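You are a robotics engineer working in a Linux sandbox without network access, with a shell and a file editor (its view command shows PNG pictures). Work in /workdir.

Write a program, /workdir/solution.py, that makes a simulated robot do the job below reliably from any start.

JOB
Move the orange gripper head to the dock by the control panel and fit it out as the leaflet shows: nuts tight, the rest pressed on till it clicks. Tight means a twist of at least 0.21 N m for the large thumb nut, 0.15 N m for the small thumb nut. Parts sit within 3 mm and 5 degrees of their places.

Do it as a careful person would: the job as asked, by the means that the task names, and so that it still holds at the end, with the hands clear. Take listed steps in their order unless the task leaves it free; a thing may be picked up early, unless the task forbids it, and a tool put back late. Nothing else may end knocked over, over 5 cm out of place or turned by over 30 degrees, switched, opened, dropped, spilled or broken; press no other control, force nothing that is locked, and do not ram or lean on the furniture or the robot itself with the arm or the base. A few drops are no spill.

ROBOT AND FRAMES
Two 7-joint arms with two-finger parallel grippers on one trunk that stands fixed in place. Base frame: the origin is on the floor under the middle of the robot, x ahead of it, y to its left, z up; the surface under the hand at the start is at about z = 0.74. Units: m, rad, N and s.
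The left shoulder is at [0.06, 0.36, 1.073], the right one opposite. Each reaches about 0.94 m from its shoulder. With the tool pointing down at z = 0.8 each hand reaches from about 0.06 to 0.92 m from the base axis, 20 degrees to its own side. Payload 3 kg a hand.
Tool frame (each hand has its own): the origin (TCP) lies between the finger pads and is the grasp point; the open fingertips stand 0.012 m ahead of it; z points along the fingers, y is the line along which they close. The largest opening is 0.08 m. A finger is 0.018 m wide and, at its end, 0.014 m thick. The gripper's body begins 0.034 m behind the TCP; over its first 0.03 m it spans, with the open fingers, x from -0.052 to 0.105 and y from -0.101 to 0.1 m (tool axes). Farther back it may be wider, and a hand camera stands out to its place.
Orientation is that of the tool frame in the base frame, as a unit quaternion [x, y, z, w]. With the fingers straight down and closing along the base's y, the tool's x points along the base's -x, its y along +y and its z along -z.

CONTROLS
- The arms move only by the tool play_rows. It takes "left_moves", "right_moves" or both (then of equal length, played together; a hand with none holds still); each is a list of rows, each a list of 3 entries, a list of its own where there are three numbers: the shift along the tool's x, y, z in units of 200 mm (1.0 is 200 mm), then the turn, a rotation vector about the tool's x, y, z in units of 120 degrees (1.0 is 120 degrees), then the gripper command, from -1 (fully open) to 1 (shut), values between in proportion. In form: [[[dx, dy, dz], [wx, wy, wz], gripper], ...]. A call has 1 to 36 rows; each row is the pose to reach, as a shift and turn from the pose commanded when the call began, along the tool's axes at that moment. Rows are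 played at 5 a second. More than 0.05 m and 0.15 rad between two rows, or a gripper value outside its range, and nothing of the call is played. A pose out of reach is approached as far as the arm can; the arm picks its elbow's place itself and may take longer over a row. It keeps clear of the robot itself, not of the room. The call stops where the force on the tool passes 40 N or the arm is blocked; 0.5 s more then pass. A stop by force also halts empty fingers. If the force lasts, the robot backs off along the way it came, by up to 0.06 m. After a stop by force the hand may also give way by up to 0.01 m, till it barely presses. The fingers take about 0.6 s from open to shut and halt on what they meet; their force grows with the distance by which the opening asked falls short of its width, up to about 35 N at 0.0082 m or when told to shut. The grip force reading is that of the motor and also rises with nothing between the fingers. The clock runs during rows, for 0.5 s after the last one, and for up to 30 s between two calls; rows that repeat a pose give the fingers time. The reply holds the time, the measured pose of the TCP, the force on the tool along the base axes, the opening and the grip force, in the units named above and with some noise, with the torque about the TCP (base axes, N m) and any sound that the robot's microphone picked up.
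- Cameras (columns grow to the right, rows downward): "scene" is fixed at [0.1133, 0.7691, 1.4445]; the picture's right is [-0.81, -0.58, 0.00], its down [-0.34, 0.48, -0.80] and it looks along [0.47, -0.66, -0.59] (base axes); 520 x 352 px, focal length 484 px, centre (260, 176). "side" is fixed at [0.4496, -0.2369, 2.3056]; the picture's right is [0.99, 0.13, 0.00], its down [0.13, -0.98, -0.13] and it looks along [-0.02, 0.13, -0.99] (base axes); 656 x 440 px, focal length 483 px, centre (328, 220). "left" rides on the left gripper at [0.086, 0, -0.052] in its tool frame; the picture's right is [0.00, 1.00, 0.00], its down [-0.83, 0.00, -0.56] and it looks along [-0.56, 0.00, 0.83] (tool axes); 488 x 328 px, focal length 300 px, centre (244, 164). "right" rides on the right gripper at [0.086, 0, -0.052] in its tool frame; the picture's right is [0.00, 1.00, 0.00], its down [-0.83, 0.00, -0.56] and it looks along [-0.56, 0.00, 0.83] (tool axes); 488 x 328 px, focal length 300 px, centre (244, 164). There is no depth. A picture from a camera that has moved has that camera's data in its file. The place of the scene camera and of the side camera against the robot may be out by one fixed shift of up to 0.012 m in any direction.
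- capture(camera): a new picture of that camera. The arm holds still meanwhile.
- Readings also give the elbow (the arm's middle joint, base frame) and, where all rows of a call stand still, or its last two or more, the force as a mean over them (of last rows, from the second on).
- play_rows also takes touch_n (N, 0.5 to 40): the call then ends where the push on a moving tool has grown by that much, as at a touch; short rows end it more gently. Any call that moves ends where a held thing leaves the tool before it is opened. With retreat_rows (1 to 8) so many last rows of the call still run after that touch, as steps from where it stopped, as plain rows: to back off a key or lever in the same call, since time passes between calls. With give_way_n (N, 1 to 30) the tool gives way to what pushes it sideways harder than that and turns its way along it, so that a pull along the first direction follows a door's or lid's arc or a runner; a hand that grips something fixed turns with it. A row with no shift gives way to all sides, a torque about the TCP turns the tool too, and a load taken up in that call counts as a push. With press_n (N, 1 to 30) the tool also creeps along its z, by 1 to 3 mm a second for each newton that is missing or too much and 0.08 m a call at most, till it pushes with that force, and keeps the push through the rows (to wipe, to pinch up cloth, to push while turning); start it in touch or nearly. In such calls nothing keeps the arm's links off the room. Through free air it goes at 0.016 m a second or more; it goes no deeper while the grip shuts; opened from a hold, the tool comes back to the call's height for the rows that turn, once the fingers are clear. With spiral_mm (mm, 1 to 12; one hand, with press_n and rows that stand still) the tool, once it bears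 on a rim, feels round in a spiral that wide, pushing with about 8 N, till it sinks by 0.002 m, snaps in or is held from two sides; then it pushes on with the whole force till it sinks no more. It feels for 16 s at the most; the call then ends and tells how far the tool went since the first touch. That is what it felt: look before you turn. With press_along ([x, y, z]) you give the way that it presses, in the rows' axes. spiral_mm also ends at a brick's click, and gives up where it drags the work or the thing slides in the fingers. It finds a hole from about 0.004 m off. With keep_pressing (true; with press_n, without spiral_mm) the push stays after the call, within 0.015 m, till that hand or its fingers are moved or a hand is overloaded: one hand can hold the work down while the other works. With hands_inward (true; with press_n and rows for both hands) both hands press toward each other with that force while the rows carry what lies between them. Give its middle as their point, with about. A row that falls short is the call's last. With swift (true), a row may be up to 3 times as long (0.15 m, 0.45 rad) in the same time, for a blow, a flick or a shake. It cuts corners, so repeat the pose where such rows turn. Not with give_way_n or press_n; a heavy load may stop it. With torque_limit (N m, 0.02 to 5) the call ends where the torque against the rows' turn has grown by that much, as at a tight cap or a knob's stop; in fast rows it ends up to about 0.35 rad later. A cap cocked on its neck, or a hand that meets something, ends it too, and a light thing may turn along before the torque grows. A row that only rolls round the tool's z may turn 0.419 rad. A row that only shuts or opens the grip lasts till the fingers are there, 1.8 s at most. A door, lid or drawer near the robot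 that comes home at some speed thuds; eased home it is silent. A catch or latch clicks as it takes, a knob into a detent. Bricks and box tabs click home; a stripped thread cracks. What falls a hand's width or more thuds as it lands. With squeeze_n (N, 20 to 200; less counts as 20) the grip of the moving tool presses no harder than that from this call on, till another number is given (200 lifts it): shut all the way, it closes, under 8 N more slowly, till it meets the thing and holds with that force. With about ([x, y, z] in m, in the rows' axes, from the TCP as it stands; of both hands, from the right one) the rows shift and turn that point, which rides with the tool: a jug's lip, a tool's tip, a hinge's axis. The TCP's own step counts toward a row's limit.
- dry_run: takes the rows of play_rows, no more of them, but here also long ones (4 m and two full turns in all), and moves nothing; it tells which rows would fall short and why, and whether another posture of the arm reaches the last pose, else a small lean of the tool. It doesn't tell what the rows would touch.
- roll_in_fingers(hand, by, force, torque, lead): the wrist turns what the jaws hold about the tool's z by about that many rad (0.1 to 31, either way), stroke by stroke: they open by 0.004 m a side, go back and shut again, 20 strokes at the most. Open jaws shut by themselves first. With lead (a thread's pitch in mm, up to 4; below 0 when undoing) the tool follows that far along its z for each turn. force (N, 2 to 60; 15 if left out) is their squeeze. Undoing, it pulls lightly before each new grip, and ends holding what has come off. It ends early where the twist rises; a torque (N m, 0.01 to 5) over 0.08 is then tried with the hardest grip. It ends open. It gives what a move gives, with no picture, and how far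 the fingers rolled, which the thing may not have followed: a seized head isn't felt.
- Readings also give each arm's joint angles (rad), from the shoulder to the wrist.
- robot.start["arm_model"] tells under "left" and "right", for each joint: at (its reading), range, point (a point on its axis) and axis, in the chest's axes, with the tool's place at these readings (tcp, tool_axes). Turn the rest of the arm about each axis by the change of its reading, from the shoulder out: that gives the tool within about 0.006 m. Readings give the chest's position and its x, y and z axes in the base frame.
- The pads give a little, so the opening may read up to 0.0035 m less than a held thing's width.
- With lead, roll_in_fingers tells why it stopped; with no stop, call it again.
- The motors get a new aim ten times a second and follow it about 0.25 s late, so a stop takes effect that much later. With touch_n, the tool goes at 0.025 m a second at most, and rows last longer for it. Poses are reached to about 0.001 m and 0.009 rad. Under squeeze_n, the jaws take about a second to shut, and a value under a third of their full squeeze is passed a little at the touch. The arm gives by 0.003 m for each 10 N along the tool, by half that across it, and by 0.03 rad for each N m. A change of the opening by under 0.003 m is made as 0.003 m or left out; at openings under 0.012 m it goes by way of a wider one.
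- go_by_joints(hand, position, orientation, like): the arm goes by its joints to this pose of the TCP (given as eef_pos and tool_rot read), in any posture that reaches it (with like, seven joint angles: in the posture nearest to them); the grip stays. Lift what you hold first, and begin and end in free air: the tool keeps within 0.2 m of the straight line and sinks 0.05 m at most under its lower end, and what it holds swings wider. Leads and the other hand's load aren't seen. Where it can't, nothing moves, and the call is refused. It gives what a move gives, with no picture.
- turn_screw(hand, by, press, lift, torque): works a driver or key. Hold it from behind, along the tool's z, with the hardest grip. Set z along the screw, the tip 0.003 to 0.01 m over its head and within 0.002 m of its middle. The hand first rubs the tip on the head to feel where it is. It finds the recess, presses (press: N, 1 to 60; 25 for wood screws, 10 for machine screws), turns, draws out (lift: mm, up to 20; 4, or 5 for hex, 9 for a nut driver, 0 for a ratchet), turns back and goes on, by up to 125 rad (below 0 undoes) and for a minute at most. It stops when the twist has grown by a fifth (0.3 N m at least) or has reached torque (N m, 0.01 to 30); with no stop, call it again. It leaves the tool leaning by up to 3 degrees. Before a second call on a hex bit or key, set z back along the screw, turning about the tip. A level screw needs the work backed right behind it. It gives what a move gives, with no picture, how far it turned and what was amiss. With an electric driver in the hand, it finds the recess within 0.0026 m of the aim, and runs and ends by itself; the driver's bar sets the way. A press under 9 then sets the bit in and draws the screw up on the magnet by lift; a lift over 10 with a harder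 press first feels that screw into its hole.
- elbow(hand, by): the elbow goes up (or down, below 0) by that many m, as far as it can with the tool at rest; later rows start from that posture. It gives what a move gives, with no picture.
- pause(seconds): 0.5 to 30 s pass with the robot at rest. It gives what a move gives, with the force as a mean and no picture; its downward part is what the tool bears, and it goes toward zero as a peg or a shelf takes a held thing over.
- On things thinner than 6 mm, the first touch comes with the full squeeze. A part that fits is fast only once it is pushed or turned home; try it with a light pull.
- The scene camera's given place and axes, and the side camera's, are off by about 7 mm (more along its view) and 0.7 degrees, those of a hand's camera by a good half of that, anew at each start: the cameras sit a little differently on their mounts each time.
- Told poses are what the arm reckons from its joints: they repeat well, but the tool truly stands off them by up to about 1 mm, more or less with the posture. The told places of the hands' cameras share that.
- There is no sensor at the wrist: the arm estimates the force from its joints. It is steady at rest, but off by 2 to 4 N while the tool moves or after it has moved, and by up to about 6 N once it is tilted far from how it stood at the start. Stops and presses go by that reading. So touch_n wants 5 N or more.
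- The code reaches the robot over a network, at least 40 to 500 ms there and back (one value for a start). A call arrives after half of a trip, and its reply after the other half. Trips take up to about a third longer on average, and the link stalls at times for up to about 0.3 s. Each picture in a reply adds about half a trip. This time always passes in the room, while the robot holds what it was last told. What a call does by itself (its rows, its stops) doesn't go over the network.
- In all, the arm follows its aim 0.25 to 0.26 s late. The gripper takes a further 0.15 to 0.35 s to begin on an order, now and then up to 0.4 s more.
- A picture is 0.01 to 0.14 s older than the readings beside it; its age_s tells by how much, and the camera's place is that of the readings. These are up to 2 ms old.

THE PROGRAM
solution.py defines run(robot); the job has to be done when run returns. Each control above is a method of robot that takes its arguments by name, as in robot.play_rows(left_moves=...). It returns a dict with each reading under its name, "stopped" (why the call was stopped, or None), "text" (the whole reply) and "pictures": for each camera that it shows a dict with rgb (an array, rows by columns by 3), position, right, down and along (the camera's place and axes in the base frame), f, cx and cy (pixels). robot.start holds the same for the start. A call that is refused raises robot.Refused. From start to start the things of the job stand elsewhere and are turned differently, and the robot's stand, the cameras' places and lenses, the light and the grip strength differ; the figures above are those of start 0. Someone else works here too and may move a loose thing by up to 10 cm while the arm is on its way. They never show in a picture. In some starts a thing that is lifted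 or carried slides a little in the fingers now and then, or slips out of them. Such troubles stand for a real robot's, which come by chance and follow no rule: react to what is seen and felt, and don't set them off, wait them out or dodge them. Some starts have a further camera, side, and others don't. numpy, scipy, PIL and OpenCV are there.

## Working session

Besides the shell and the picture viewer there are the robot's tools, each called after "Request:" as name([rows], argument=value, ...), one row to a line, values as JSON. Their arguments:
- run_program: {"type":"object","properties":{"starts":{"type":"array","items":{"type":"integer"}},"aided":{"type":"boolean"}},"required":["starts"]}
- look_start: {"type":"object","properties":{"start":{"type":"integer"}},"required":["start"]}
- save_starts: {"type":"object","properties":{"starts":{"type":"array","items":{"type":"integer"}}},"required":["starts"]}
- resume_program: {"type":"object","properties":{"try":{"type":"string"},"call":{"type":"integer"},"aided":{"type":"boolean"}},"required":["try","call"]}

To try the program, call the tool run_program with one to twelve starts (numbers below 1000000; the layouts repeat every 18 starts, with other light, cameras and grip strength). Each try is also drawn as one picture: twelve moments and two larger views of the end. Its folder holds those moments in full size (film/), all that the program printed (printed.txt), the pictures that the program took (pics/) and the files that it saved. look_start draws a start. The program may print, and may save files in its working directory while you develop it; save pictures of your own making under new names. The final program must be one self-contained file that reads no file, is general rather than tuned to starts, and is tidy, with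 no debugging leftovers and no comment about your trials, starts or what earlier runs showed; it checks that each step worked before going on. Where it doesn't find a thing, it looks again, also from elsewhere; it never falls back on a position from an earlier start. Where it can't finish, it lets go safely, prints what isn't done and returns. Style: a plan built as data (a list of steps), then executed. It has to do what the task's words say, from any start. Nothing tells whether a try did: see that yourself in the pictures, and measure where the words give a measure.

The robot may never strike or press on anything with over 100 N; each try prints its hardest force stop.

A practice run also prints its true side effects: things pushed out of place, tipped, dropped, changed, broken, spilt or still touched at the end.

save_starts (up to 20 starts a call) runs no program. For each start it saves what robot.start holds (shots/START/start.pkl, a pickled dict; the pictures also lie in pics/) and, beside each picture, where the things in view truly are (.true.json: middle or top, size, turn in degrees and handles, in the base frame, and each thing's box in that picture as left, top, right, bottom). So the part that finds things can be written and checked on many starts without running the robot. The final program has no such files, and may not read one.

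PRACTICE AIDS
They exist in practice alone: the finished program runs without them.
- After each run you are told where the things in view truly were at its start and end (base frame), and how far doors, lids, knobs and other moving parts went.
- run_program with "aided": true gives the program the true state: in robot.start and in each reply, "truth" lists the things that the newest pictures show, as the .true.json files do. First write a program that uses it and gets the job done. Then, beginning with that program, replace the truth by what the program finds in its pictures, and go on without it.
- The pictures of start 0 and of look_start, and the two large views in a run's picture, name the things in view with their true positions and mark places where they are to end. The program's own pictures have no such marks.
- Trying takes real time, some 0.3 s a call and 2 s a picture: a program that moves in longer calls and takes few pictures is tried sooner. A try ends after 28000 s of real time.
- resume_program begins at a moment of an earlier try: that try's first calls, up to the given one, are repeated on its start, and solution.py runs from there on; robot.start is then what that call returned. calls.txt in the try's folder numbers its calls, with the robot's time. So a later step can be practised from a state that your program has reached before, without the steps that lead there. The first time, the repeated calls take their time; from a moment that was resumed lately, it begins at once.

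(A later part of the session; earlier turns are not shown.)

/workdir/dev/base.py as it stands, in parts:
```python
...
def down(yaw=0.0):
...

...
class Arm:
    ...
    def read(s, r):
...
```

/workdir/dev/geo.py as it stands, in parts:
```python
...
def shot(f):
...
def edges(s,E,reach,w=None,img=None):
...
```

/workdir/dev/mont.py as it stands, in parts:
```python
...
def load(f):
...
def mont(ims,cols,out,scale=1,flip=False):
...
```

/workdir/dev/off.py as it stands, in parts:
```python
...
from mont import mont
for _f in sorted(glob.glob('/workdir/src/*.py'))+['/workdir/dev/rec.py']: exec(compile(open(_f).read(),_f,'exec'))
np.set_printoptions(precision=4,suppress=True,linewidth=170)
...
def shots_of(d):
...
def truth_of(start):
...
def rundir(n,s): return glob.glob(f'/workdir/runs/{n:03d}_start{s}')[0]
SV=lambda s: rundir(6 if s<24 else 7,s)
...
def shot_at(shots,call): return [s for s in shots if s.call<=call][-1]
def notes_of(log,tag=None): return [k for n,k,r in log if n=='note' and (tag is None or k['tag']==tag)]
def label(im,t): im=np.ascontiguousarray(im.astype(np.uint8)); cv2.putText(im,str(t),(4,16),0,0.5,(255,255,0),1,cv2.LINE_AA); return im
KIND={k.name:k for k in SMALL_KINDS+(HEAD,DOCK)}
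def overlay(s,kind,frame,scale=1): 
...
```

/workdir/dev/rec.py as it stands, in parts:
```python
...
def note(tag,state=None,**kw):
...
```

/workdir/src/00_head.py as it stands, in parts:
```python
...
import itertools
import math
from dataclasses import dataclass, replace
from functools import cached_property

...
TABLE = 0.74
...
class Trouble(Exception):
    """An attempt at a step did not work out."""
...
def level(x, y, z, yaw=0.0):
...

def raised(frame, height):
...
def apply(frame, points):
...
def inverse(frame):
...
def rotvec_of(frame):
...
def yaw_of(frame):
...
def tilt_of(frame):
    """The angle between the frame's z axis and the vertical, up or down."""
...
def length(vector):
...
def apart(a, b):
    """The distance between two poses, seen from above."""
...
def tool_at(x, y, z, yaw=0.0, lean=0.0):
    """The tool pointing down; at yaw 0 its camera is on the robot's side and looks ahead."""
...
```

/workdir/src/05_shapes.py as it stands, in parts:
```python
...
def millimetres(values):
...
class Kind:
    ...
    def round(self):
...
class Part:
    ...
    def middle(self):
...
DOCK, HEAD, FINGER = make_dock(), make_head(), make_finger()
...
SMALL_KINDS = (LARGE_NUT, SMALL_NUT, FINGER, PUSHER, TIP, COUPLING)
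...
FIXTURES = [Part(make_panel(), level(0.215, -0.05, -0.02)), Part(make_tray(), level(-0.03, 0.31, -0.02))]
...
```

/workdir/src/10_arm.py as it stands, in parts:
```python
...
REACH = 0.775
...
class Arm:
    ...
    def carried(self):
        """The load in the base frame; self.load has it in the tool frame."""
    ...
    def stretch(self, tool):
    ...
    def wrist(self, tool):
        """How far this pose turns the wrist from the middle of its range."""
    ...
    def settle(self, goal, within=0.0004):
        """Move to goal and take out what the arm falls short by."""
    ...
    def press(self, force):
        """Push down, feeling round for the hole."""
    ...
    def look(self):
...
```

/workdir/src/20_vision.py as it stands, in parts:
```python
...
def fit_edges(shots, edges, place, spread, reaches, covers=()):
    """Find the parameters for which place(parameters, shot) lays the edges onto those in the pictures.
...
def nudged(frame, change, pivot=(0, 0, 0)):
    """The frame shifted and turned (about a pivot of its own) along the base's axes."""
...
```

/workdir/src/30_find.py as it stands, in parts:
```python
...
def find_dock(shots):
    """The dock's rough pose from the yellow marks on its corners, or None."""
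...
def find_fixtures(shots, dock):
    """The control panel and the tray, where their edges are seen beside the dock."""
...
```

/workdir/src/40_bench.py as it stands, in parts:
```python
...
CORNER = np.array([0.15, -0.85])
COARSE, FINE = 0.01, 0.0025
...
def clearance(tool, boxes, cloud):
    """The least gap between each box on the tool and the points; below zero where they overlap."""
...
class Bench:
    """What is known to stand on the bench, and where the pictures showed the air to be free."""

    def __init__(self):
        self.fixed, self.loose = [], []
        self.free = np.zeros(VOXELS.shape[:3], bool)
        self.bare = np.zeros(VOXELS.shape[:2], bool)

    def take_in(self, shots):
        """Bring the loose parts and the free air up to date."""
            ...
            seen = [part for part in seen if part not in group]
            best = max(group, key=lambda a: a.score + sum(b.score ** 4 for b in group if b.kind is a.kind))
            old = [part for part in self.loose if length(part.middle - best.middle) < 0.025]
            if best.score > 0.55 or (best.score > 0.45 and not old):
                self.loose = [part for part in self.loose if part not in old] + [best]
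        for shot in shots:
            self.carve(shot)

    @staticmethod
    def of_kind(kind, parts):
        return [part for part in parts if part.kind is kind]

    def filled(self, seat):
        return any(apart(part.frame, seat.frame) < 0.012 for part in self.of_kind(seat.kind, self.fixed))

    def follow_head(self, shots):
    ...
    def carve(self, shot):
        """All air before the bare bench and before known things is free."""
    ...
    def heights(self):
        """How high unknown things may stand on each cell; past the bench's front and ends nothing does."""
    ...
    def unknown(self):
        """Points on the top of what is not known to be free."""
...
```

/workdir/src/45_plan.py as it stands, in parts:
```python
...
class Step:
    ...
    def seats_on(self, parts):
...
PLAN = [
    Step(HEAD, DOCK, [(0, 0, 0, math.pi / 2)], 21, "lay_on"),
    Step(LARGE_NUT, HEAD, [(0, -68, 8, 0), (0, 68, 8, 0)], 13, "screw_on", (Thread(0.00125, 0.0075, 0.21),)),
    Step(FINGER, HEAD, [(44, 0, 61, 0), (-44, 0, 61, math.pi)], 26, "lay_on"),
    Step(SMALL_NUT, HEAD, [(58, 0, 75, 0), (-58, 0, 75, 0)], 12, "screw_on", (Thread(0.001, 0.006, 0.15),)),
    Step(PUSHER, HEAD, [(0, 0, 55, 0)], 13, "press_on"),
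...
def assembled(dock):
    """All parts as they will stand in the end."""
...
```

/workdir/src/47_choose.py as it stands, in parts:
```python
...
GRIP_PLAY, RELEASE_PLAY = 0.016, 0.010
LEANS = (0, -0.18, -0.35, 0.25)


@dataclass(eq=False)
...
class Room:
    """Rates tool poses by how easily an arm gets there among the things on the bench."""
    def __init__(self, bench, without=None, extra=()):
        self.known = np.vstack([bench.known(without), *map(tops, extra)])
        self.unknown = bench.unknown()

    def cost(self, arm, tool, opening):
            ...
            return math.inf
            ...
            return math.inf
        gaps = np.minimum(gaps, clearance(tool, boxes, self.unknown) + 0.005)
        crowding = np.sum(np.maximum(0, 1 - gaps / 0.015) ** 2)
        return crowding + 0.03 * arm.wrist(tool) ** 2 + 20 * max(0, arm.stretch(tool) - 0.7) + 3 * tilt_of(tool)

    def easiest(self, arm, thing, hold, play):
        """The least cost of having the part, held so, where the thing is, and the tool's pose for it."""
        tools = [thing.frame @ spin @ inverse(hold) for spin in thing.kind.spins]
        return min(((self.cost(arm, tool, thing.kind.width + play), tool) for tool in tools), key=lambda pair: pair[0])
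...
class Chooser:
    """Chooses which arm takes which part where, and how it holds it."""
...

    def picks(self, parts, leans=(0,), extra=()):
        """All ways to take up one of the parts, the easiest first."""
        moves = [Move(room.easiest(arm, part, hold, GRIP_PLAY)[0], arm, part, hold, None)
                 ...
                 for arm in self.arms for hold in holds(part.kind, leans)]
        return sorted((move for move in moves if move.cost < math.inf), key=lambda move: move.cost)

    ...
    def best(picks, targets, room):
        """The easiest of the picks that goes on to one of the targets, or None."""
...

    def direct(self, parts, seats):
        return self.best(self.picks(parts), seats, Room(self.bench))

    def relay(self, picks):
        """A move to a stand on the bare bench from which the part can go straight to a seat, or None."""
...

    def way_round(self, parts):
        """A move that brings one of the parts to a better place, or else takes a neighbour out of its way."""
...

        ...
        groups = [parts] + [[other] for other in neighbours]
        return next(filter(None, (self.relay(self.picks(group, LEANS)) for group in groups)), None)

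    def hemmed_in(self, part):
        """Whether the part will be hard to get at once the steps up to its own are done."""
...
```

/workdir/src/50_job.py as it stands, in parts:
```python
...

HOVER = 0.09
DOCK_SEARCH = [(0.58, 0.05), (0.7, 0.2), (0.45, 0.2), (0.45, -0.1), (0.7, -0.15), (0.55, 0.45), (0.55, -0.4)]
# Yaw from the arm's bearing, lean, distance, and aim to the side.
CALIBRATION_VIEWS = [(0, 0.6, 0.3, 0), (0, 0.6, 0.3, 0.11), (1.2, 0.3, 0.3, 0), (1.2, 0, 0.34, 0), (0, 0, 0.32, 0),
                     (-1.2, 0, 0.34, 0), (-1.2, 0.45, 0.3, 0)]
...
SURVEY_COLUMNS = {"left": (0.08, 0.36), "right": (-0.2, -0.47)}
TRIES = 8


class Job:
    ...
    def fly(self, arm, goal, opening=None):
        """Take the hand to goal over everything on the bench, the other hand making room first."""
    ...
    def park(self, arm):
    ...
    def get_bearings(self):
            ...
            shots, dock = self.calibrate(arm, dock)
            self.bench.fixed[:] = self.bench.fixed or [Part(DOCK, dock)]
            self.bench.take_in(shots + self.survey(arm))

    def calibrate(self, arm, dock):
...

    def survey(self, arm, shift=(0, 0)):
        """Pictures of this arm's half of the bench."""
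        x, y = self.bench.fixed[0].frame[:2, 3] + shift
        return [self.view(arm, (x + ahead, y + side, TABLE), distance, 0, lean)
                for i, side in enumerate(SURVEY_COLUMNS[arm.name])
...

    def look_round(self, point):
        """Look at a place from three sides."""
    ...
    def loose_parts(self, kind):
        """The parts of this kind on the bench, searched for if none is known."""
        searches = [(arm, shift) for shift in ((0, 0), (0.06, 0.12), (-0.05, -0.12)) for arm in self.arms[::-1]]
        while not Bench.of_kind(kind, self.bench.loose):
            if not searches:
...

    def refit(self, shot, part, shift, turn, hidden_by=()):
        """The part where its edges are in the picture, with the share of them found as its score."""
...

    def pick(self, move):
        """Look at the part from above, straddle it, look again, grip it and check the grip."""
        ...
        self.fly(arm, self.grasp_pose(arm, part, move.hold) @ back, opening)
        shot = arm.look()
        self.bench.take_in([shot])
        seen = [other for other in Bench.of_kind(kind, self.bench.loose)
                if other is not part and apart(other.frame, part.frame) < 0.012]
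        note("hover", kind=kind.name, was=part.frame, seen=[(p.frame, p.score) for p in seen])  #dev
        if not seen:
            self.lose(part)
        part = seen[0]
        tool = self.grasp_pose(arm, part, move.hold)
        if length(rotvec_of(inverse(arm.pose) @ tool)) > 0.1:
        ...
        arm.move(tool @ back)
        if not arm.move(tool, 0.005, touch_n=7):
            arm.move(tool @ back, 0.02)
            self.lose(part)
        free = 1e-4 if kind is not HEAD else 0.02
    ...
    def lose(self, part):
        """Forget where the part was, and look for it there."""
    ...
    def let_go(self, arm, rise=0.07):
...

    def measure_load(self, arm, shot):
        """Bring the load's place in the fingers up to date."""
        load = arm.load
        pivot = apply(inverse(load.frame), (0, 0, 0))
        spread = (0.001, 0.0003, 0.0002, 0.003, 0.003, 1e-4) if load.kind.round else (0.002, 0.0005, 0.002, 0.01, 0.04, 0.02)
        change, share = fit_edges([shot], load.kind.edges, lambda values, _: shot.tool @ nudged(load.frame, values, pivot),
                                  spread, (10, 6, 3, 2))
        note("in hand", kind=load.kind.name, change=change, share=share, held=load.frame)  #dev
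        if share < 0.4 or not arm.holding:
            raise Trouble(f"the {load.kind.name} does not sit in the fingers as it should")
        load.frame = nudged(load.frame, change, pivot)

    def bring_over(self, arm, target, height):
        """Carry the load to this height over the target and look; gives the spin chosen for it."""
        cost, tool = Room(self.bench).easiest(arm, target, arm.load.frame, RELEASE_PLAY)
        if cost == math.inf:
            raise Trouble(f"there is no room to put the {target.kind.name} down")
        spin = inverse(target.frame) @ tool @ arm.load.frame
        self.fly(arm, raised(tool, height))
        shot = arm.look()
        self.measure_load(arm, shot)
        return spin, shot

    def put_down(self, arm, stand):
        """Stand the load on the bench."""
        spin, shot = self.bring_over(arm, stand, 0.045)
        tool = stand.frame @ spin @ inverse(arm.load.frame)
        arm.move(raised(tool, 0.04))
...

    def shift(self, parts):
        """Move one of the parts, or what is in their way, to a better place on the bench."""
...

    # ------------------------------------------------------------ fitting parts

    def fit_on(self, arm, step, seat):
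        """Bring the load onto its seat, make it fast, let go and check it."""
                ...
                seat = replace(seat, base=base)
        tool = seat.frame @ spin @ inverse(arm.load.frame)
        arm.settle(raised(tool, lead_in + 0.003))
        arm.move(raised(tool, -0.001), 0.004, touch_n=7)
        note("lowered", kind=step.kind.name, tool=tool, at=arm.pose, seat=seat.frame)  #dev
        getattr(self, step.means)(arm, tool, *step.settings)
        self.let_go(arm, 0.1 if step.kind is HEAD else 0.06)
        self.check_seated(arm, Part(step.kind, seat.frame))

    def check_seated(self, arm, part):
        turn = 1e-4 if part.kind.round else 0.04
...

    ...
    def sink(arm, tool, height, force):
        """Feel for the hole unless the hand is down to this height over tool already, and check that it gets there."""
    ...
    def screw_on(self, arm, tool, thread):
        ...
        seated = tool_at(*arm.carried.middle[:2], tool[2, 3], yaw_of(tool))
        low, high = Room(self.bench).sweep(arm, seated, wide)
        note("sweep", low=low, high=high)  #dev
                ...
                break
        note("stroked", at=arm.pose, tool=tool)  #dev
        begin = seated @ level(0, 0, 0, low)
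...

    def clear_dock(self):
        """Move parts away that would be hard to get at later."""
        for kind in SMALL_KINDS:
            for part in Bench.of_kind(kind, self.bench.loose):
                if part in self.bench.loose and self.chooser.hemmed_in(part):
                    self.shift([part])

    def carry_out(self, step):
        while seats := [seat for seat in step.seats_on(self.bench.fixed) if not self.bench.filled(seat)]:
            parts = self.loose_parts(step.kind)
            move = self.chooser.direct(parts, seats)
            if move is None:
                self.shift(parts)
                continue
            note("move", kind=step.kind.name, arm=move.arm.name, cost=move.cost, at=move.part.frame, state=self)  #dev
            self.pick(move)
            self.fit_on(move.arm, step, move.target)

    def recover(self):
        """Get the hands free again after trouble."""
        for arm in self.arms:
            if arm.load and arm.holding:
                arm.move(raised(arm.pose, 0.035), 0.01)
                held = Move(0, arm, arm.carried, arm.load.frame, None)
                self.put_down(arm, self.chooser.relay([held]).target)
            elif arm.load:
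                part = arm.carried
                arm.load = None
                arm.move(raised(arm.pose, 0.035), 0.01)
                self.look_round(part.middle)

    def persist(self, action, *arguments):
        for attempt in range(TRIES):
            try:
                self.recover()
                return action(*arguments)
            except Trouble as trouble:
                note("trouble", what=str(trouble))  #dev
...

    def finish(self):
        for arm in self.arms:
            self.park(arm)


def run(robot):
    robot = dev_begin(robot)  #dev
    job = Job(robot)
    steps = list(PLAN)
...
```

View /workdir/start0/pics/000_scene.png

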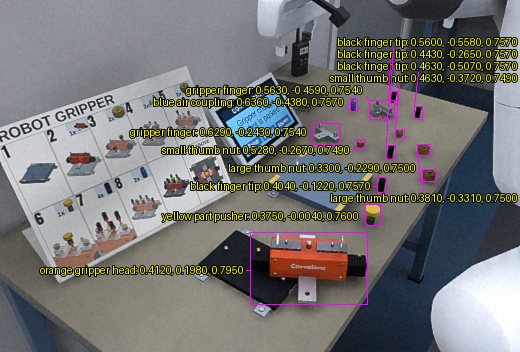

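```bash
cd /workdir; cat > tmp/t25.py <<'EOF'
exec(open('/workdir/dev/off.py').read())
CZ={'orange gripper head':0.0435,'gripper finger':0.014,'large thumb nut':0.01,'small thumb nut':0.009,'yellow part pusher':0.02,'black finger tip':0.017,'blue air coupling':0.017}
def fit(shot,load,shift,turn,drops):
    frame=shot.tool@load.frame; pivot=apply(inverse(load.frame),(0,0,0)); best=None
    for drop in drops:
        start=raised(frame,-drop)
        spread=np.r_[shift,turn]
        ch,share=fit_edges([shot],load.kind.edges,lambda v,_:nudged(start,v,pivot),spread,(8,5,3,2))
        if best is None or share>best[1]+0.1: best=(nudged(start,ch,pivot),share)
    return best
res={}
for st in (40,43,36,48):
    arms,shots,log=shots_of(rundir(14,st))
    for k in notes_of(log,'in hand'):
        s=shot_at(shots,k['call']); kind=KIND[k['kind']]; mid=apply(s.tool@k['held'],(0,0,CZ[k['kind']]))
        T=[x for x in s.truth if x['name']==k['kind'] and math.dist(x['centre'],mid)<0.03]
        if not T or k['share']==0: continue
        tr=np.array(T[0]['centre']); load=Part(kind,k['held']); R=s.tool[:3,:3]
        old=s.tool@nudged(k['held'],k['change'],apply(inverse(k['held']),(0,0,0)))
        outs=[(s.tool@k['held'],0),(old,k['share'])]
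        for sh,tu in (((.0007,.0007,.003),(.03,.03,1e-4 if kind.round else .02)),((.001,.001,.002),(.01,.01,1e-4 if kind.round else .02)),((.0005,.0005,.004),(.02,.02,1e-4 if kind.round else .02))):
            outs.append(fit(s,load,sh,tu,(0,.004,.008)))
        errs=[((apply(f,(0,0,CZ[k['kind']]))-tr)@R*1e3,sc,math.degrees(tilt_of(f))) for f,sc in outs]
        res.setdefault(k['kind'],[]).append([np.r_[e,sc,t] for e,sc,t in errs])
        if length(errs[0][0])>2.5 or T[0]['tilt']>2: print(st,k['call'],k['kind'],T[0]['tilt'],*[f"{e.round(1)} {sc:.2f} t{t:.1f} |" for e,sc,t in errs])
for n,v in res.items():
    v=np.array(v); print(n,len(v)); 
    for i in range(v.shape[1]): print('   ',i,'mean',v[:,i].mean(0).round(2),'sd',v[:,i].std(0).round(2),'minshare',v[:,i,3].min().round(2))
EOF
time python3 tmp/t25.py
```

```text
43 194 large thumb nut 0 [ 0.9  0.2 -5.2] 0.00 t0.2 | [ 3.   0.3 -5.1] 0.21 t0.2 | [ 0.6  1.2 -0.9] 0.92 t0.6 | [ 0.3  1.2 -0.7] 0.91 t0.2 | [ 0.6  1.1 -0.9] 0.92 t0.7 |
43 197 large thumb nut 1 [-0.3 -0.  -4.1] 0.00 t0.4 | [ 3.3  0.6 -4. ] 0.48 t0.4 | [-0.8  0.9  0.6] 1.00 t2.0 | [-1.3  0.9  1. ] 0.98 t0.8 | [-0.8  0.8  0.6] 1.00 t1.8 |
43 213 large thumb nut 1 [-1.  -0.4 -2.5] 0.00 t0.3 | [ 1.4 -0.4 -2.4] 0.35 t0.3 | [-0.6  0.6  0.4] 0.92 t1.0 | [-0.2  0.6  0.1] 0.89 t0.3 | [-0.7  0.5  0.5] 0.95 t1.1 |
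43 216 large thumb nut 0 [-1.3 -0.2 -3. ] 0.00 t0.2 | [ 2.   0.6 -2.8] 0.49 t0.2 | [-1.   0.8  0.3] 0.98 t0.6 | [-1.1  0.8  0.4] 0.98 t0.4 | [-1.1  0.7  0.4] 0.98 t0.4 |
43 387 gripper finger 4 [ 1.4  0.1 -0.6] 0.00 t0.1 | [ 0.9  1.  -0.1] 1.00 t3.1 | [ 1.3  1.  -0.4] 0.98 t3.2 | [ 0.4  1.  -0.5] 0.68 t0.8 | [ 1.3  1.  -0.5] 1.00 t2.8 |
orange gripper head 4
    0 mean [ 0.59 -0.23 -0.74  0.    0.24] sd [1.06 0.29 0.57 0.   0.07] minshare 0.0
    1 mean [ 0.62 -0.03 -0.71  0.88  0.29] sd [0.97 0.52 0.56 0.01 0.06] minshare 0.87
    2 mean [ 0.62 -0.03 -0.72  0.88  0.3 ] sd [0.97 0.52 0.55 0.01 0.07] minshare 0.87
    3 mean [ 0.62 -0.02 -0.71  0.88  0.29] sd [0.97 0.52 0.55 0.01 0.07] minshare 0.87
    4 mean [ 0.62 -0.03 -0.71  0.88  0.3 ] sd [0.97 0.52 0.56 0.01 0.07] minshare 0.87
large thumb nut 12
    0 mean [-1.02 -0.16 -1.31  0.    0.24] sd [0.85 0.31 1.8  0.   0.09] minshare 0.0
    1 mean [-0.22  0.02 -1.25  0.75  0.24] sd [1.98 0.51 1.77 0.27 0.08] minshare 0.21
    2 mean [-1.12  0.25 -0.04  0.96  0.85] sd [0.82 0.7  0.56 0.03 0.54] minshare 0.92
    3 mean [-1.35  0.27  0.15  0.96  0.28] sd [0.94 0.7  0.61 0.04 0.2 ] minshare 0.89
    4 mean [-1.09  0.24 -0.08  0.95  0.62] sd [0.81 0.66 0.61 0.05 0.48] minshare 0.84
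gripper finger 11
    0 mean [-0.37 -0.15 -0.17  0.    0.25] sd [1.13 0.38 0.37 0.   0.12] minshare 0.0
    1 mean [-0.33  0.03 -0.24  0.93  1.01] sd [0.94 0.57 0.57 0.06 0.73] minshare 0.86
    2 mean [-0.19  0.04 -0.32  0.92  1.08] sd [1.05 0.57 0.42 0.05 0.75] minshare 0.86
    3 mean [-0.29  0.03 -0.35  0.9   0.57] sd [0.92 0.59 0.5  0.09 0.27] minshare 0.68
    4 mean [-0.22  0.04 -0.31  0.92  0.98] sd [1.03 0.56 0.39 0.06 0.67] minshare 0.86
small thumb nut 10
    0 mean [-0.68 -0.18 -0.08  0.    0.2 ] sd [1.19 0.41 0.36 0.   0.11] minshare 0.0
    1 mean [-1.32 -0.07 -0.08  0.72  0.19] sd [0.93 0.46 0.38 0.14 0.11] minshare 0.54
    2 mean [-1.14  0.09 -0.22  0.78  0.53] sd [1.08 0.52 0.75 0.15 0.28] minshare 0.55
    3 mean [-1.65  0.11  0.09  0.83  0.19] sd [0.87 0.57 0.71 0.15 0.11] minshare 0.55
    4 mean [-0.9   0.02 -0.35  0.75  0.32] sd [1.14 0.5  0.66 0.12 0.21] minshare 0.57
yellow part pusher 5
    0 mean [-0.02 -0.21 -0.51  0.    0.2 ] sd [0.72 0.19 0.5  0.   0.12] minshare 0.0
    1 mean [ 0.07 -0.11 -0.52  0.61  0.24] sd [0.54 0.57 0.49 0.07 0.13] minshare 0.53
    2 mean [ 0.88 -0.01 -1.42  0.87  1.93] sd [0.41 0.7  0.27 0.07 0.26] minshare 0.78
    3 mean [ 1.08  0.1  -1.88  0.82  0.86] sd [0.69 0.82 0.38 0.07 0.16] minshare 0.74
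    4 mean [ 0.74 -0.03 -1.32  0.88  1.81] sd [0.5  0.69 0.29 0.07 0.25] minshare 0.79
black finger tip 16
    0 mean [-0.57  0.07  0.25  0.    0.23] sd [0.77 0.43 0.48 0.   0.11] minshare 0.0
    1 mean [-1.03  0.24  0.19  0.88  0.24] sd [0.86 0.67 0.47 0.12 0.12] minshare 0.56
    2 mean [-0.7   0.26 -0.12  0.96  0.84] sd [0.78 0.68 0.64 0.1  0.56] minshare 0.65
    3 mean [-0.72  0.26 -0.15  0.95  0.28] sd [0.83 0.73 0.67 0.1  0.14] minshare 0.65
    4 mean [-0.6   0.24 -0.26  0.95  0.65] sd [0.74 0.66 0.57 0.09 0.35] minshare 0.65
blue air coupling 17
    0 mean [-0.61 -0.06  0.05  0.    0.19] sd [0.71 0.44 0.49 0.   0.14] minshare 0.0
    1 mean [-0.76 -0.04  0.02  0.88  0.19] sd [0.53 0.43 0.49 0.1  0.14] minshare 0.62
    2 mean [-0.16 -0.06 -0.89  0.97  1.54] sd [0.78 0.43 0.86 0.07 0.57] minshare 0.71
    3 mean [-0.15 -0.03 -0.69  0.93  0.2 ] sd [0.66 0.43 0.49 0.06 0.09] minshare 0.7
    4 mean [-0.33 -0.05 -0.6   0.93  0.69] sd [0.69 0.42 0.42 0.08 0.22] minshare 0.69
real	0m14.581s
user	0m13.777s
sys	0m0.666s
```

```bash
cd /workdir; cp -r src tmp/src_v1; python3 - <<'EOF'
import re
def sub(f,a,b):
    s=open(f).read(); assert s.count(a)==1,(f,a,s.count(a)); open(f,'w').write(s.replace(a,b))
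J='src/50_job.py'; C='src/47_choose.py'; B='src/40_bench.py'
sub(B,'self.fixed, self.loose = [], []\n','self.fixed, self.loose, self.bumps = [], [], []\n')
sub(B,'"""What is known to stand on the bench, and where the pictures showed the air to be free."""','"""What is known to stand on the bench, where the air was seen to be free, and where a hand met something."""')
sub(C,'LEANS = (0, -0.18, -0.35, 0.25)\n','LEANS = (0, -0.18, -0.35, 0.25)\nRISKY = 8\n')
sub(C,'''        self.unknown = bench.unknown()
''','''        self.unknown, self.bumps = bench.unknown(), bench.bumps
''')
sub(C,'''        gaps = np.minimum(gaps, clearance(tool, boxes, self.unknown) + 0.005)
        crowding = np.sum(np.maximum(0, 1 - gaps / 0.015) ** 2)
        return crowding + 0.03 * arm.wrist(tool) ** 2 + 20 * max(0, arm.stretch(tool) - 0.7) + 3 * tilt_of(tool)
''','''        gaps = np.minimum(gaps, clearance(tool, boxes, self.unknown) + 0.005)
        crowding = np.sum(np.maximum(0, 1 - gaps / 0.015) ** 2)
        risks = int(gaps.min() < 0) + sum(apart(tool, bump) < 0.012 and length(rotvec_of(inverse(bump) @ tool)) < 0.4
                                          for bump in self.bumps)
        strain = 0.03 * arm.wrist(tool) ** 2 + 20 * max(0, arm.stretch(tool) - 0.7) + 3 * tilt_of(tool)
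        return crowding + RISKY * risks + strain
''')
sub(C,'''    def picks(self, parts, leans=(0,), extra=()):
        """All ways to take up one of the parts, the easiest first."""''','''    def picks(self, parts, leans=(0,), extra=(), limit=math.inf):
        """The ways to take up one of the parts that cost less than the limit, the easiest first."""''')
sub(C,'''return sorted((move for move in moves if move.cost < math.inf), key=lambda move: move.cost)''','''return sorted((move for move in moves if move.cost < limit), key=lambda move: move.cost)''')
sub(C,'''    def direct(self, parts, seats):
        return self.best(self.picks(parts), seats, Room(self.bench))
''','''    def next_move(self, parts, seats, limit):
        """A move straight to a seat, or else one that makes way for that, or None."""
        return self.best(self.picks(parts, limit=limit), seats, Room(self.bench)) or self.way_round(parts, limit)
''')
sub(C,'def way_round(self, parts):','def way_round(self, parts, limit):')
sub(C,'self.relay(self.picks(group, LEANS))','self.relay(self.picks(group, LEANS, limit=limit))')
sub(J,'''            self.bench.fixed[:] = self.bench.fixed or [Part(DOCK, dock)]
            self.bench.take_in(shots + self.survey(arm))
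''','''            shots += self.survey(arm, dock)
            self.bench.fixed = self.bench.fixed or [Part(DOCK, dock), *find_fixtures(shots, dock)]
            self.bench.take_in(shots)
''')
sub(J,'''    def survey(self, arm, shift=(0, 0)):
        """Pictures of this arm's half of the bench."""
        x, y = self.bench.fixed[0].frame[:2, 3] + shift
''','''    def survey(self, arm, middle):
        """Pictures of this arm's half of the bench."""
        x, y = middle[:2, 3]
''')
sub(J,'''        searches = [(arm, shift) for shift in ((0, 0), (0.06, 0.12), (-0.05, -0.12)) for arm in self.arms[::-1]]
''','''        searches = [(arm, level(*shift, 0) @ self.bench.fixed[0].frame)
                    for shift in ((0, 0), (0.06, 0.12), (-0.05, -0.12)) for arm in self.arms[::-1]]
''')
sub(J,'''        shot = arm.look()
        self.bench.take_in([shot])
        seen = [other for other in Bench.of_kind(kind, self.bench.loose)
                if other is not part and apart(other.frame, part.frame) < 0.012]
        note("hover", kind=kind.name, was=part.frame, seen=[(p.frame, p.score) for p in seen])  #dev
        if not seen:
            self.lose(part)
        part = seen[0]
        tool''','''        part = self.spot(arm.look(), part)
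        tool''')
sub(J,'''        if not arm.move(tool, 0.005, touch_n=7):
''','''        if not arm.move(tool, 0.005, touch_n=7):
            self.bench.bumps.append(tool)
''')
sub(J,'''    def pick(self, move):''','''    def spot(self, shot, part):
        """The loose part as this picture shows it, known by its colours or else by its edges."""
        self.bench.take_in([shot])
        seen = [other for other in Bench.of_kind(part.kind, self.bench.loose)
                if other is not part and apart(other.frame, part.frame) < 0.012]
        note("hover", kind=part.kind.name, was=part.frame, seen=[(p.frame, p.score) for p in seen])  #dev
        if seen:
            return seen[0]
        found = self.refit(shot, part, (0.004, 0.004, 1e-4), (1e-4, 1e-4, 0.05))
        note("tracked", seen=found.frame, share=found.score)  #dev
        if found.score < 0.6:
            self.lose(part)
        self.bench.loose = [other for other in self.bench.loose if other is not part] + [found]
        return found

    def pick(self, move):''')
s=open(J).read()
a=s.index('    def measure_load'); b=s.index('    def put_down')
s=s[:a]+'''    def measure_load(self, arm, shot):
        """Bring the load's place in the fingers up to date; it may have slid down."""
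        load = arm.carried
        turn = (0.01, 0.01, 1e-4) if load.kind.round else (0.03, 0.03, 0.02)
        fits = [self.refit(shot, Part(load.kind, raised(load.frame, -slide)), (0.0007, 0.0007, 0.003), turn)
                for slide in (0, 0.004, 0.008)]
        seen = max(fits, key=lambda fit: fit.score - 10 * length(fit.middle - load.middle))
        note("in hand", kind=load.kind.name, change=seen.middle - load.middle, share=seen.score, held=arm.load.frame, seen=seen.frame)  #dev
        if seen.score < 0.4 or not arm.holding:
            raise Trouble(f"the {load.kind.name} does not sit in the fingers as it should")
        arm.load = Part(load.kind, inverse(arm.pose) @ seen.frame)

    def bring_over(self, arm, target, height):
        """Carry the load over the target, so high that the camera sees it, and look; gives the spin chosen for it."""
        room = Room(self.bench)
        cost, tool = room.easiest(arm, target, arm.load.frame, RELEASE_PLAY)
        if cost == math.inf:
            raise Trouble(f"there is no room to put the {target.kind.name} down")
        spin = inverse(target.frame) @ tool @ arm.load.frame
        while clearance(raised(tool, height), SIGHT, room.known).min() < 0:
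            height += 0.01
        self.fly(arm, raised(tool, height))
        shot = arm.look()
        self.measure_load(arm, shot)
        return spin, shot

'''+s[b:]
a=s.index('    def shift(self'); b=s.index('    # ------------------------------------------------------------ fitting parts')
s=s[:a]+s[b:]
a=s.index('        tool = seat.frame @ spin @ inverse(arm.load.frame)'); b=s.index('    def check_seated')
s=s[:a]+'''        tool = seat.frame @ spin @ inverse(arm.load.frame)
        arm.settle(raised(tool, lead_in + 0.003))
        arm.move(raised(tool, -0.001), 0.004, touch_n=7)
        note("lowered", kind=step.kind.name, tool=tool, at=arm.pose, seat=seat.frame)  #dev
        getattr(self, step.means)(arm, seat.frame[2, 3], *step.settings)
        self.let_go(arm, 0.1 if step.kind is HEAD else 0.06)
        self.check_seated(arm, Part(step.kind, seat.frame))

'''+s[b:]
a=s.index('    @staticmethod\n    def sink'); b=s.index('        low, high = Room(self.bench).sweep')
s=s[:a]+'''    def sink(self, arm, z, force):
        """Feel for the hole unless the load is down at z already, and check that it gets there."""
        if arm.carried.frame[2, 3] > z + 0.001:
            arm.press(force)
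            note("pressed", z=z, at=arm.carried.frame, heard=arm.heard)  #dev
        if arm.carried.frame[2, 3] > z + 0.002:
            self.measure_load(arm, arm.look())
        if arm.carried.frame[2, 3] > z + 0.002 or not arm.holding:
            raise Trouble(f"the {arm.load.kind.name} does not go on")

    def lay_on(self, arm, z):
        self.sink(arm, z, 12)

    def press_on(self, arm, z):
        for force in (26, 30):
            arm.heard = ""
            arm.press(force)
            note("pressed", z=z, at=arm.carried.frame, heard=arm.heard)  #dev
            if arm.heard and arm.holding:
                return
        raise Trouble(f"the {arm.load.kind.name} did not click")

    def screw_on(self, arm, z, thread):
        """Set the nut on its thread, run it down in light strokes and tighten it."""
        self.sink(arm, z + thread.length, 8)
        width = arm.load.kind.width
        wide = width + 0.009
        seated = tool_at(*arm.carried.middle[:2], z + arm.load.kind.grip_point[2], yaw_of(arm.pose))
'''+s[b:]
s=s.replace('note("stroked", at=arm.pose, tool=tool)','note("stroked", at=arm.pose, seated=seated)')
a=s.index('    def clear_dock'); b=s.index('    def recover')
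s=s[:a]+'''    def clear_dock(self):
        """Move parts away that would be hard to get at later."""
        for kind in SMALL_KINDS:
            for part in Bench.of_kind(kind, self.bench.loose):
                move = part in self.bench.loose and self.chooser.hemmed_in(part) and self.chooser.way_round([part], RISKY)
                if move:
                    note("relay", kind=move.part.kind.name, arm=move.arm.name, cost=move.cost, to=move.target.frame)  #dev
                    self.pick(move)
                    self.put_down(move.arm, move.target)

    def choose(self, kind, seats):
        """The next move towards the seats; a risky one only if a closer look shows no better way."""
        move = self.chooser.next_move(self.loose_parts(kind), seats, RISKY)
        if move is None:
            note("doubt", kind=kind.name)  #dev
            self.look_round(self.loose_parts(kind)[0].middle)
            parts = self.loose_parts(kind)
            move = self.chooser.next_move(parts, seats, RISKY) or self.chooser.next_move(parts, seats, math.inf)
        if move is None:
            raise Trouble(f"the {kind.name} is out of reach")
        return move

    def carry_out(self, step):
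        for _ in range(MOVES):
            seats = [seat for seat in step.seats_on(self.bench.fixed) if not self.bench.filled(seat)]
            if not seats:
                return
            move = self.choose(step.kind, seats)
            note("move" if move.target in seats else "relay", kind=move.part.kind.name, arm=move.arm.name, cost=move.cost, at=move.part.frame, to=move.target.frame, state=self)  #dev
            self.pick(move)
            if move.target in seats:
                self.fit_on(move.arm, step, move.target)
            else:
                self.put_down(move.arm, move.target)
        raise Trouble(f"the {step.kind.name} cannot be brought to its seat")

'''+s[b:]
s=s.replace('TRIES = 8\n','TRIES, MOVES = 8, 14\n')
s=s.replace('HOVER = 0.09\n','HOVER = 0.09\n# The air between a hand\'s camera and its load, as a box on the tool.\nSIGHT = millimetres([(10, 70, -1, 12, 0)])\n')
s=s.replace('''    def finish(self):
        for arm in self.arms:
            self.park(arm)
''','''    def finish(self):
        """Put down what is held and take the hands away."""
        with suppress(Trouble):
            self.recover()
        for arm in self.arms:
            with suppress(Trouble):
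                self.park(arm)
''')
open(J,'w').write(s)
sub('src/00_head.py','import math\n','import math\nfrom contextlib import suppress\n')
sub('dev/rec.py','SMALL_KINDS+(HEAD,DOCK)}','SMALL_KINDS+(HEAD,DOCK)+tuple(p.kind for p in FIXTURES)}')
sub('dev/off.py','SMALL_KINDS+(HEAD,DOCK)}','SMALL_KINDS+(HEAD,DOCK)+tuple(p.kind for p in FIXTURES)}')
EOF
cat > tmp/t15.py <<'EOF'
exec(open('/workdir/dev/off.py').read())
K={k.name:k for k in SMALL_KINDS+(HEAD,)}
for st in map(int,sys.argv[1:]):
    arms,shots,log=shots_of(SV(st)); T=truth_of(st); arms=list(arms.values())
    b=Bench(); d=Part(DOCK,find_dock(shots)); b.fixed+=[d]+[Part(p.kind,d.frame@p.frame) for p in FIXTURES]; ch=Chooser(b,arms)
    b.loose=[Part(K[x['name']],level(*x['centre'][:2],TABLE+(0.006 if 'head' in x['name'] else 0),math.radians(x['yaw']))) for x in T if x['name'] in K]
    for s in shots: b.carve(s)
    t0=time.time(); out=[]
    def shift(m,tag):
        b.loose.remove(m.part); b.loose.append(m.target); out.append(f'[{tag} {m.part.kind.name.split()[-1]} {m.arm.name[0]}{m.cost:.1f} lean{tilt_of(m.hold):.2f}->{m.target.frame[:2,3].round(2)}]')
    for p in list(b.loose):
        if p in b.loose and p.kind is not HEAD and ch.hemmed_in(p):
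            m=ch.way_round([p],RISKY)
            if m is None: out.append('NOCLEAR '+p.kind.name); continue
            shift(m,'clear')
    for step in PLAN:
        seats=step.seats_on(b.fixed); n=0
        while seats:
            parts=[p for p in b.loose if p.kind is step.kind]; n+=1
            m=ch.next_move(parts,seats,RISKY)
            if m is None: out.append('DOUBT'); m=ch.next_move(parts,seats,math.inf)
            if m is None or n>12: out.append('FAIL '+step.kind.name); b.fixed+=[Part(step.kind,s.frame) for s in seats]; break
            if m.target not in seats: shift(m,'relay'); continue
            room=Room(b,m.part); c,tool=room.easiest(m.arm,m.target,m.hold,RELEASE_PLAY)
            out.append(f'{step.kind.name.split()[-1][0]}:{m.arm.name[0]}'+(f'{m.cost-c:.0f}+{c:.0f}' if m.cost>2.5 else ''))
            b.loose.remove(m.part); b.fixed.append(Part(step.kind,m.target.frame)); seats.remove(m.target)
    print(st%18,f'{time.time()-t0:.0f}s',' '.join(out),flush=True)
EOF
(python3 tmp/t15.py 18 19 20 21 22 23 24 25 26 > tmp/o1.txt 2>&1 &  python3 tmp/t15.py 27 28 29 30 31 32 33 34 35 > tmp/o2.txt 2>&1; wait); cat tmp/o1.txt tmp/o2.txt
```

```text
0 3s h:r n:r n:r f:r [relay finger r1.5 lean0.00->[ 0.41 -0.21]] f:l n:r n:r p:r t:r t:r t:r t:r c:r DOUBT [relay coupling r32.6 lean0.35->[ 0.39 -0.23]] c:l
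1 3s h:l n:l n:r f:r [relay finger r0.4 lean0.00->[ 0.39 -0.23]] f:r n:r n:l p:r t:r t:r t:r t:r c:r c:l
2 3s h:l n:l [relay nut r0.0 lean0.00->[ 0.51 -0.15]] n:l f:r [relay finger r0.1 lean0.00->[ 0.53 -0.13]] f:l n:l n:l p:l t:l t:r [relay tip r1.5 lean0.18->[ 0.61 -0.03]] t:l [relay tip r2.1 lean0.35->[ 0.61 -0.03]] t:l c:r [relay coupling r0.0 lean0.00->[ 0.47 -0.17]] c:l
3 3s h:l n:l n:r f:r f:r n:r n:r p:l t:r t:r t:r t:l c:r DOUBT FAIL blue air coupling
4 3s [clear pusher l0.1 lean0.00->[0.43 0.19]] DOUBT h:l9+0 n:l n:l f:r f:r n:l [relay nut r2.3 lean0.18->[ 0.51 -0.13]] n:r p:r t:l t:r t:r t:r c:r c:r
5 3s h:l n:l n:l f:r f:r n:l n:l p:l t:l t:r t:l t:r c:r c:r
6 3s [clear finger r0.1 lean0.00->[ 0.45 -0.09]] h:l n:l n:r f:r f:r n:l n:r p:l t:l t:r t:r t:r c:l c:r
7 3s [clear pusher l0.5 lean0.00->[0.53 0.01]] [clear nut l3.3 lean0.18->[0.51 0.15]] h:l0+10 n:l n:l0+16 [relay finger r0.1 lean0.00->[ 0.53 -0.13]] f:l [relay finger r1.6 lean0.18->[ 0.53 -0.13]] f:l n:l n:l p:l t:l t:l [relay tip r0.3 lean0.00->[ 0.53 -0.13]] t:l DOUBT FAIL black finger tip c:r DOUBT [relay coupling r17.3 lean0.35->[ 0.53 -0.13]] c:l
8 3s h:l n:l n:l f:r [relay tip r0.6 lean0.00->[ 0.49 -0.09]] DOUBT [relay finger r11.6 lean0.18->[0.47 0.07]] f:l n:r n:l p:l t:l t:r t:r t:r c:l c:r
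9 3s h:l n:l n:l f:r f:r n:l n:r p:r t:l t:r t:r t:r c:r c:r
10 3s [clear tip l1.3 lean0.18->[ 0.37 -0.05]] h:l n:r n:r f:r f:l n:r n:r p:l t:l t:r t:r t:r c:r c:r
11 3s h:l n:l n:l f:l [relay finger r0.2 lean0.00->[ 0.43 -0.11]] f:l n:r n:l p:l t:l t:r t:r t:r c:r c:r
12 2s h:l n:r n:r [relay finger r1.6 lean0.18->[0.43 0.09]] f:r [relay finger r3.4 lean0.35->[ 0.43 -0.29]] f:r n:r n:r p:l t:r t:r t:r t:r c:r c:r2+1
13 2s h:l n:r n:r f:r f:r n:r n:r4+0 p:l t:r t:r t:r t:r c:r c:r
14 3s [clear nut r0.8 lean0.00->[ 0.53 -0.13]] h:l n:l n:r f:r f:r n:r n:r p:l t:r t:r t:r [relay tip r1.1 lean0.18->[ 0.53 -0.13]] t:l c:l c:r
15 3s h:l n:r n:l f:r f:r n:r n:r p:l t:l t:r t:r t:r c:l c:l
16 3s [clear finger r0.9 lean0.00->[0.51 0.15]] [clear pusher l6.3 lean0.35->[ 0.51 -0.01]] DOUBT h:l28+1 n:l [relay nut r0.0 lean0.00->[ 0.57 -0.11]] n:l0+17 f:l [relay finger r2.2 lean0.35->[0.51 0.15]] f:l n:l n:l p:l t:l t:l [relay tip r0.0 lean0.00->[0.51 0.01]] t:l [relay tip r0.0 lean0.00->[0.51 0.01]] t:l c:l c:l
17 2s h:l n:r n:r f:r [relay finger r0.5 lean0.00->[ 0.43 -0.23]] f:r n:r n:r p:l t:r t:r t:r t:r c:r c:r
```

```bash
cd /workdir; cat > tmp/t26.py <<'EOF'
exec(open('/workdir/dev/off.py').read())
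ims=[]
for st in map(int,sys.argv[1:]):
    arms,shots,log=shots_of(SV(st)); T=truth_of(st); arms=list(arms.values())
    b=Bench(); d=Part(DOCK,find_dock(shots)); b.fixed+=[d]+[Part(p.kind,d.frame@p.frame) for p in FIXTURES]
    b.loose=[Part(KIND[x['name']],level(*x['centre'][:2],TABLE+(0.006 if 'head' in x['name'] else 0),math.radians(x['yaw']))) for x in T if x['name'] in KIND and x['name'] not in('dock','control panel','tray')]
    for s in shots: b.carve(s)
    S=8; h=b.heights(); im=cv2.resize(np.dstack([b.bare*70,h/0.28*255,h/0.28*255]).astype(np.uint8),None,fx=S,fy=S,interpolation=cv2.INTER_NEAREST)
    px=lambda p: (((np.asarray(p)[...,:2]-CORNER)/COARSE+.5)*S)[...,::-1].astype(np.int32)
    for p in b.fixed+b.loose+assembled(d):
        for piece in p.pieces: cv2.polylines(im,[cv2.convexHull(px(piece))],True,(255,255,0) if p in b.loose else (255,80,80),1)
    for a in arms: cv2.circle(im,tuple(px(a.shoulder).tolist()),int(REACH/COARSE*S),(255,255,255),1)
    ims.append(np.ascontiguousarray(im[60:720,180:1200][::-1,::-1]))
    print(st%18,d.frame[:2,3].round(3),[(p.kind.name.split()[-1],p.frame[:2,3].round(3).tolist()) for p in b.loose])
mont(ims,2,'tmp/a.png')
EOF
python3 tmp/t26.py 21 25 34 18
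```

```text
3 [0.477 0.145] [('head', [0.466, 0.522]), ('finger', [0.594, -0.067]), ('finger', [0.422, -0.07]), ('nut', [0.331, 0.004]), ('nut', [0.397, -0.163]), ('nut', [0.457, -0.005]), ('nut', [0.531, -0.137]), ('pusher', [0.412, 0.256]), ('tip', [0.375, -0.265]), ('tip', [0.327, -0.24]), ('tip', [0.487, -0.328]), ('tip', [0.537, -0.253]), ('coupling', [0.621, -0.211]), ('coupling', [0.628, 0.063])]
7 [0.678 0.137] [('head', [0.566, 0.351]), ('finger', [0.791, -0.146]), ('finger', [0.739, -0.243]), ('nut', [0.573, -0.066]), ('nut', [0.474, -0.11]), ('nut', [0.776, 0.005]), ('nut', [0.71, -0.047]), ('pusher', [0.643, 0.037]), ('tip', [0.621, -0.077]), ('tip', [0.729, -0.173]), ('tip', [0.543, 0.077]), ('tip', [0.828, 0.04]), ('coupling', [0.856, -0.212]), ('coupling', [0.727, -0.12])]
16 [0.68  0.139] [('head', [0.757, 0.476]), ('finger', [0.716, -0.011]), ('finger', [0.721, -0.197]), ('nut', [0.54, -0.075]), ('nut', [0.61, -0.188]), ('nut', [0.52, 0.065]), ('nut', [0.663, -0.118]), ('pusher', [0.798, 0.101]), ('tip', [0.59, -0.263]), ('tip', [0.532, -0.198]), ('tip', [0.536, -0.291]), ('tip', [0.623, -0.071]), ('coupling', [0.591, -0.016]), ('coupling', [0.517, -0.158])]
0 [ 0.523 -0.059] [('head', [0.412, 0.198]), ('finger', [0.629, -0.243]), ('finger', [0.563, -0.459]), ('nut', [0.33, -0.229]), ('nut', [0.381, -0.331]), ('nut', [0.528, -0.267]), ('nut', [0.463, -0.372]), ('pusher', [0.375, -0.004]), ('tip', [0.463, -0.507]), ('tip', [0.443, -0.265]), ('tip', [0.404, -0.122]), ('tip', [0.56, -0.558]), ('coupling', [0.636, -0.438]), ('coupling', [0.793, -0.269])]
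```

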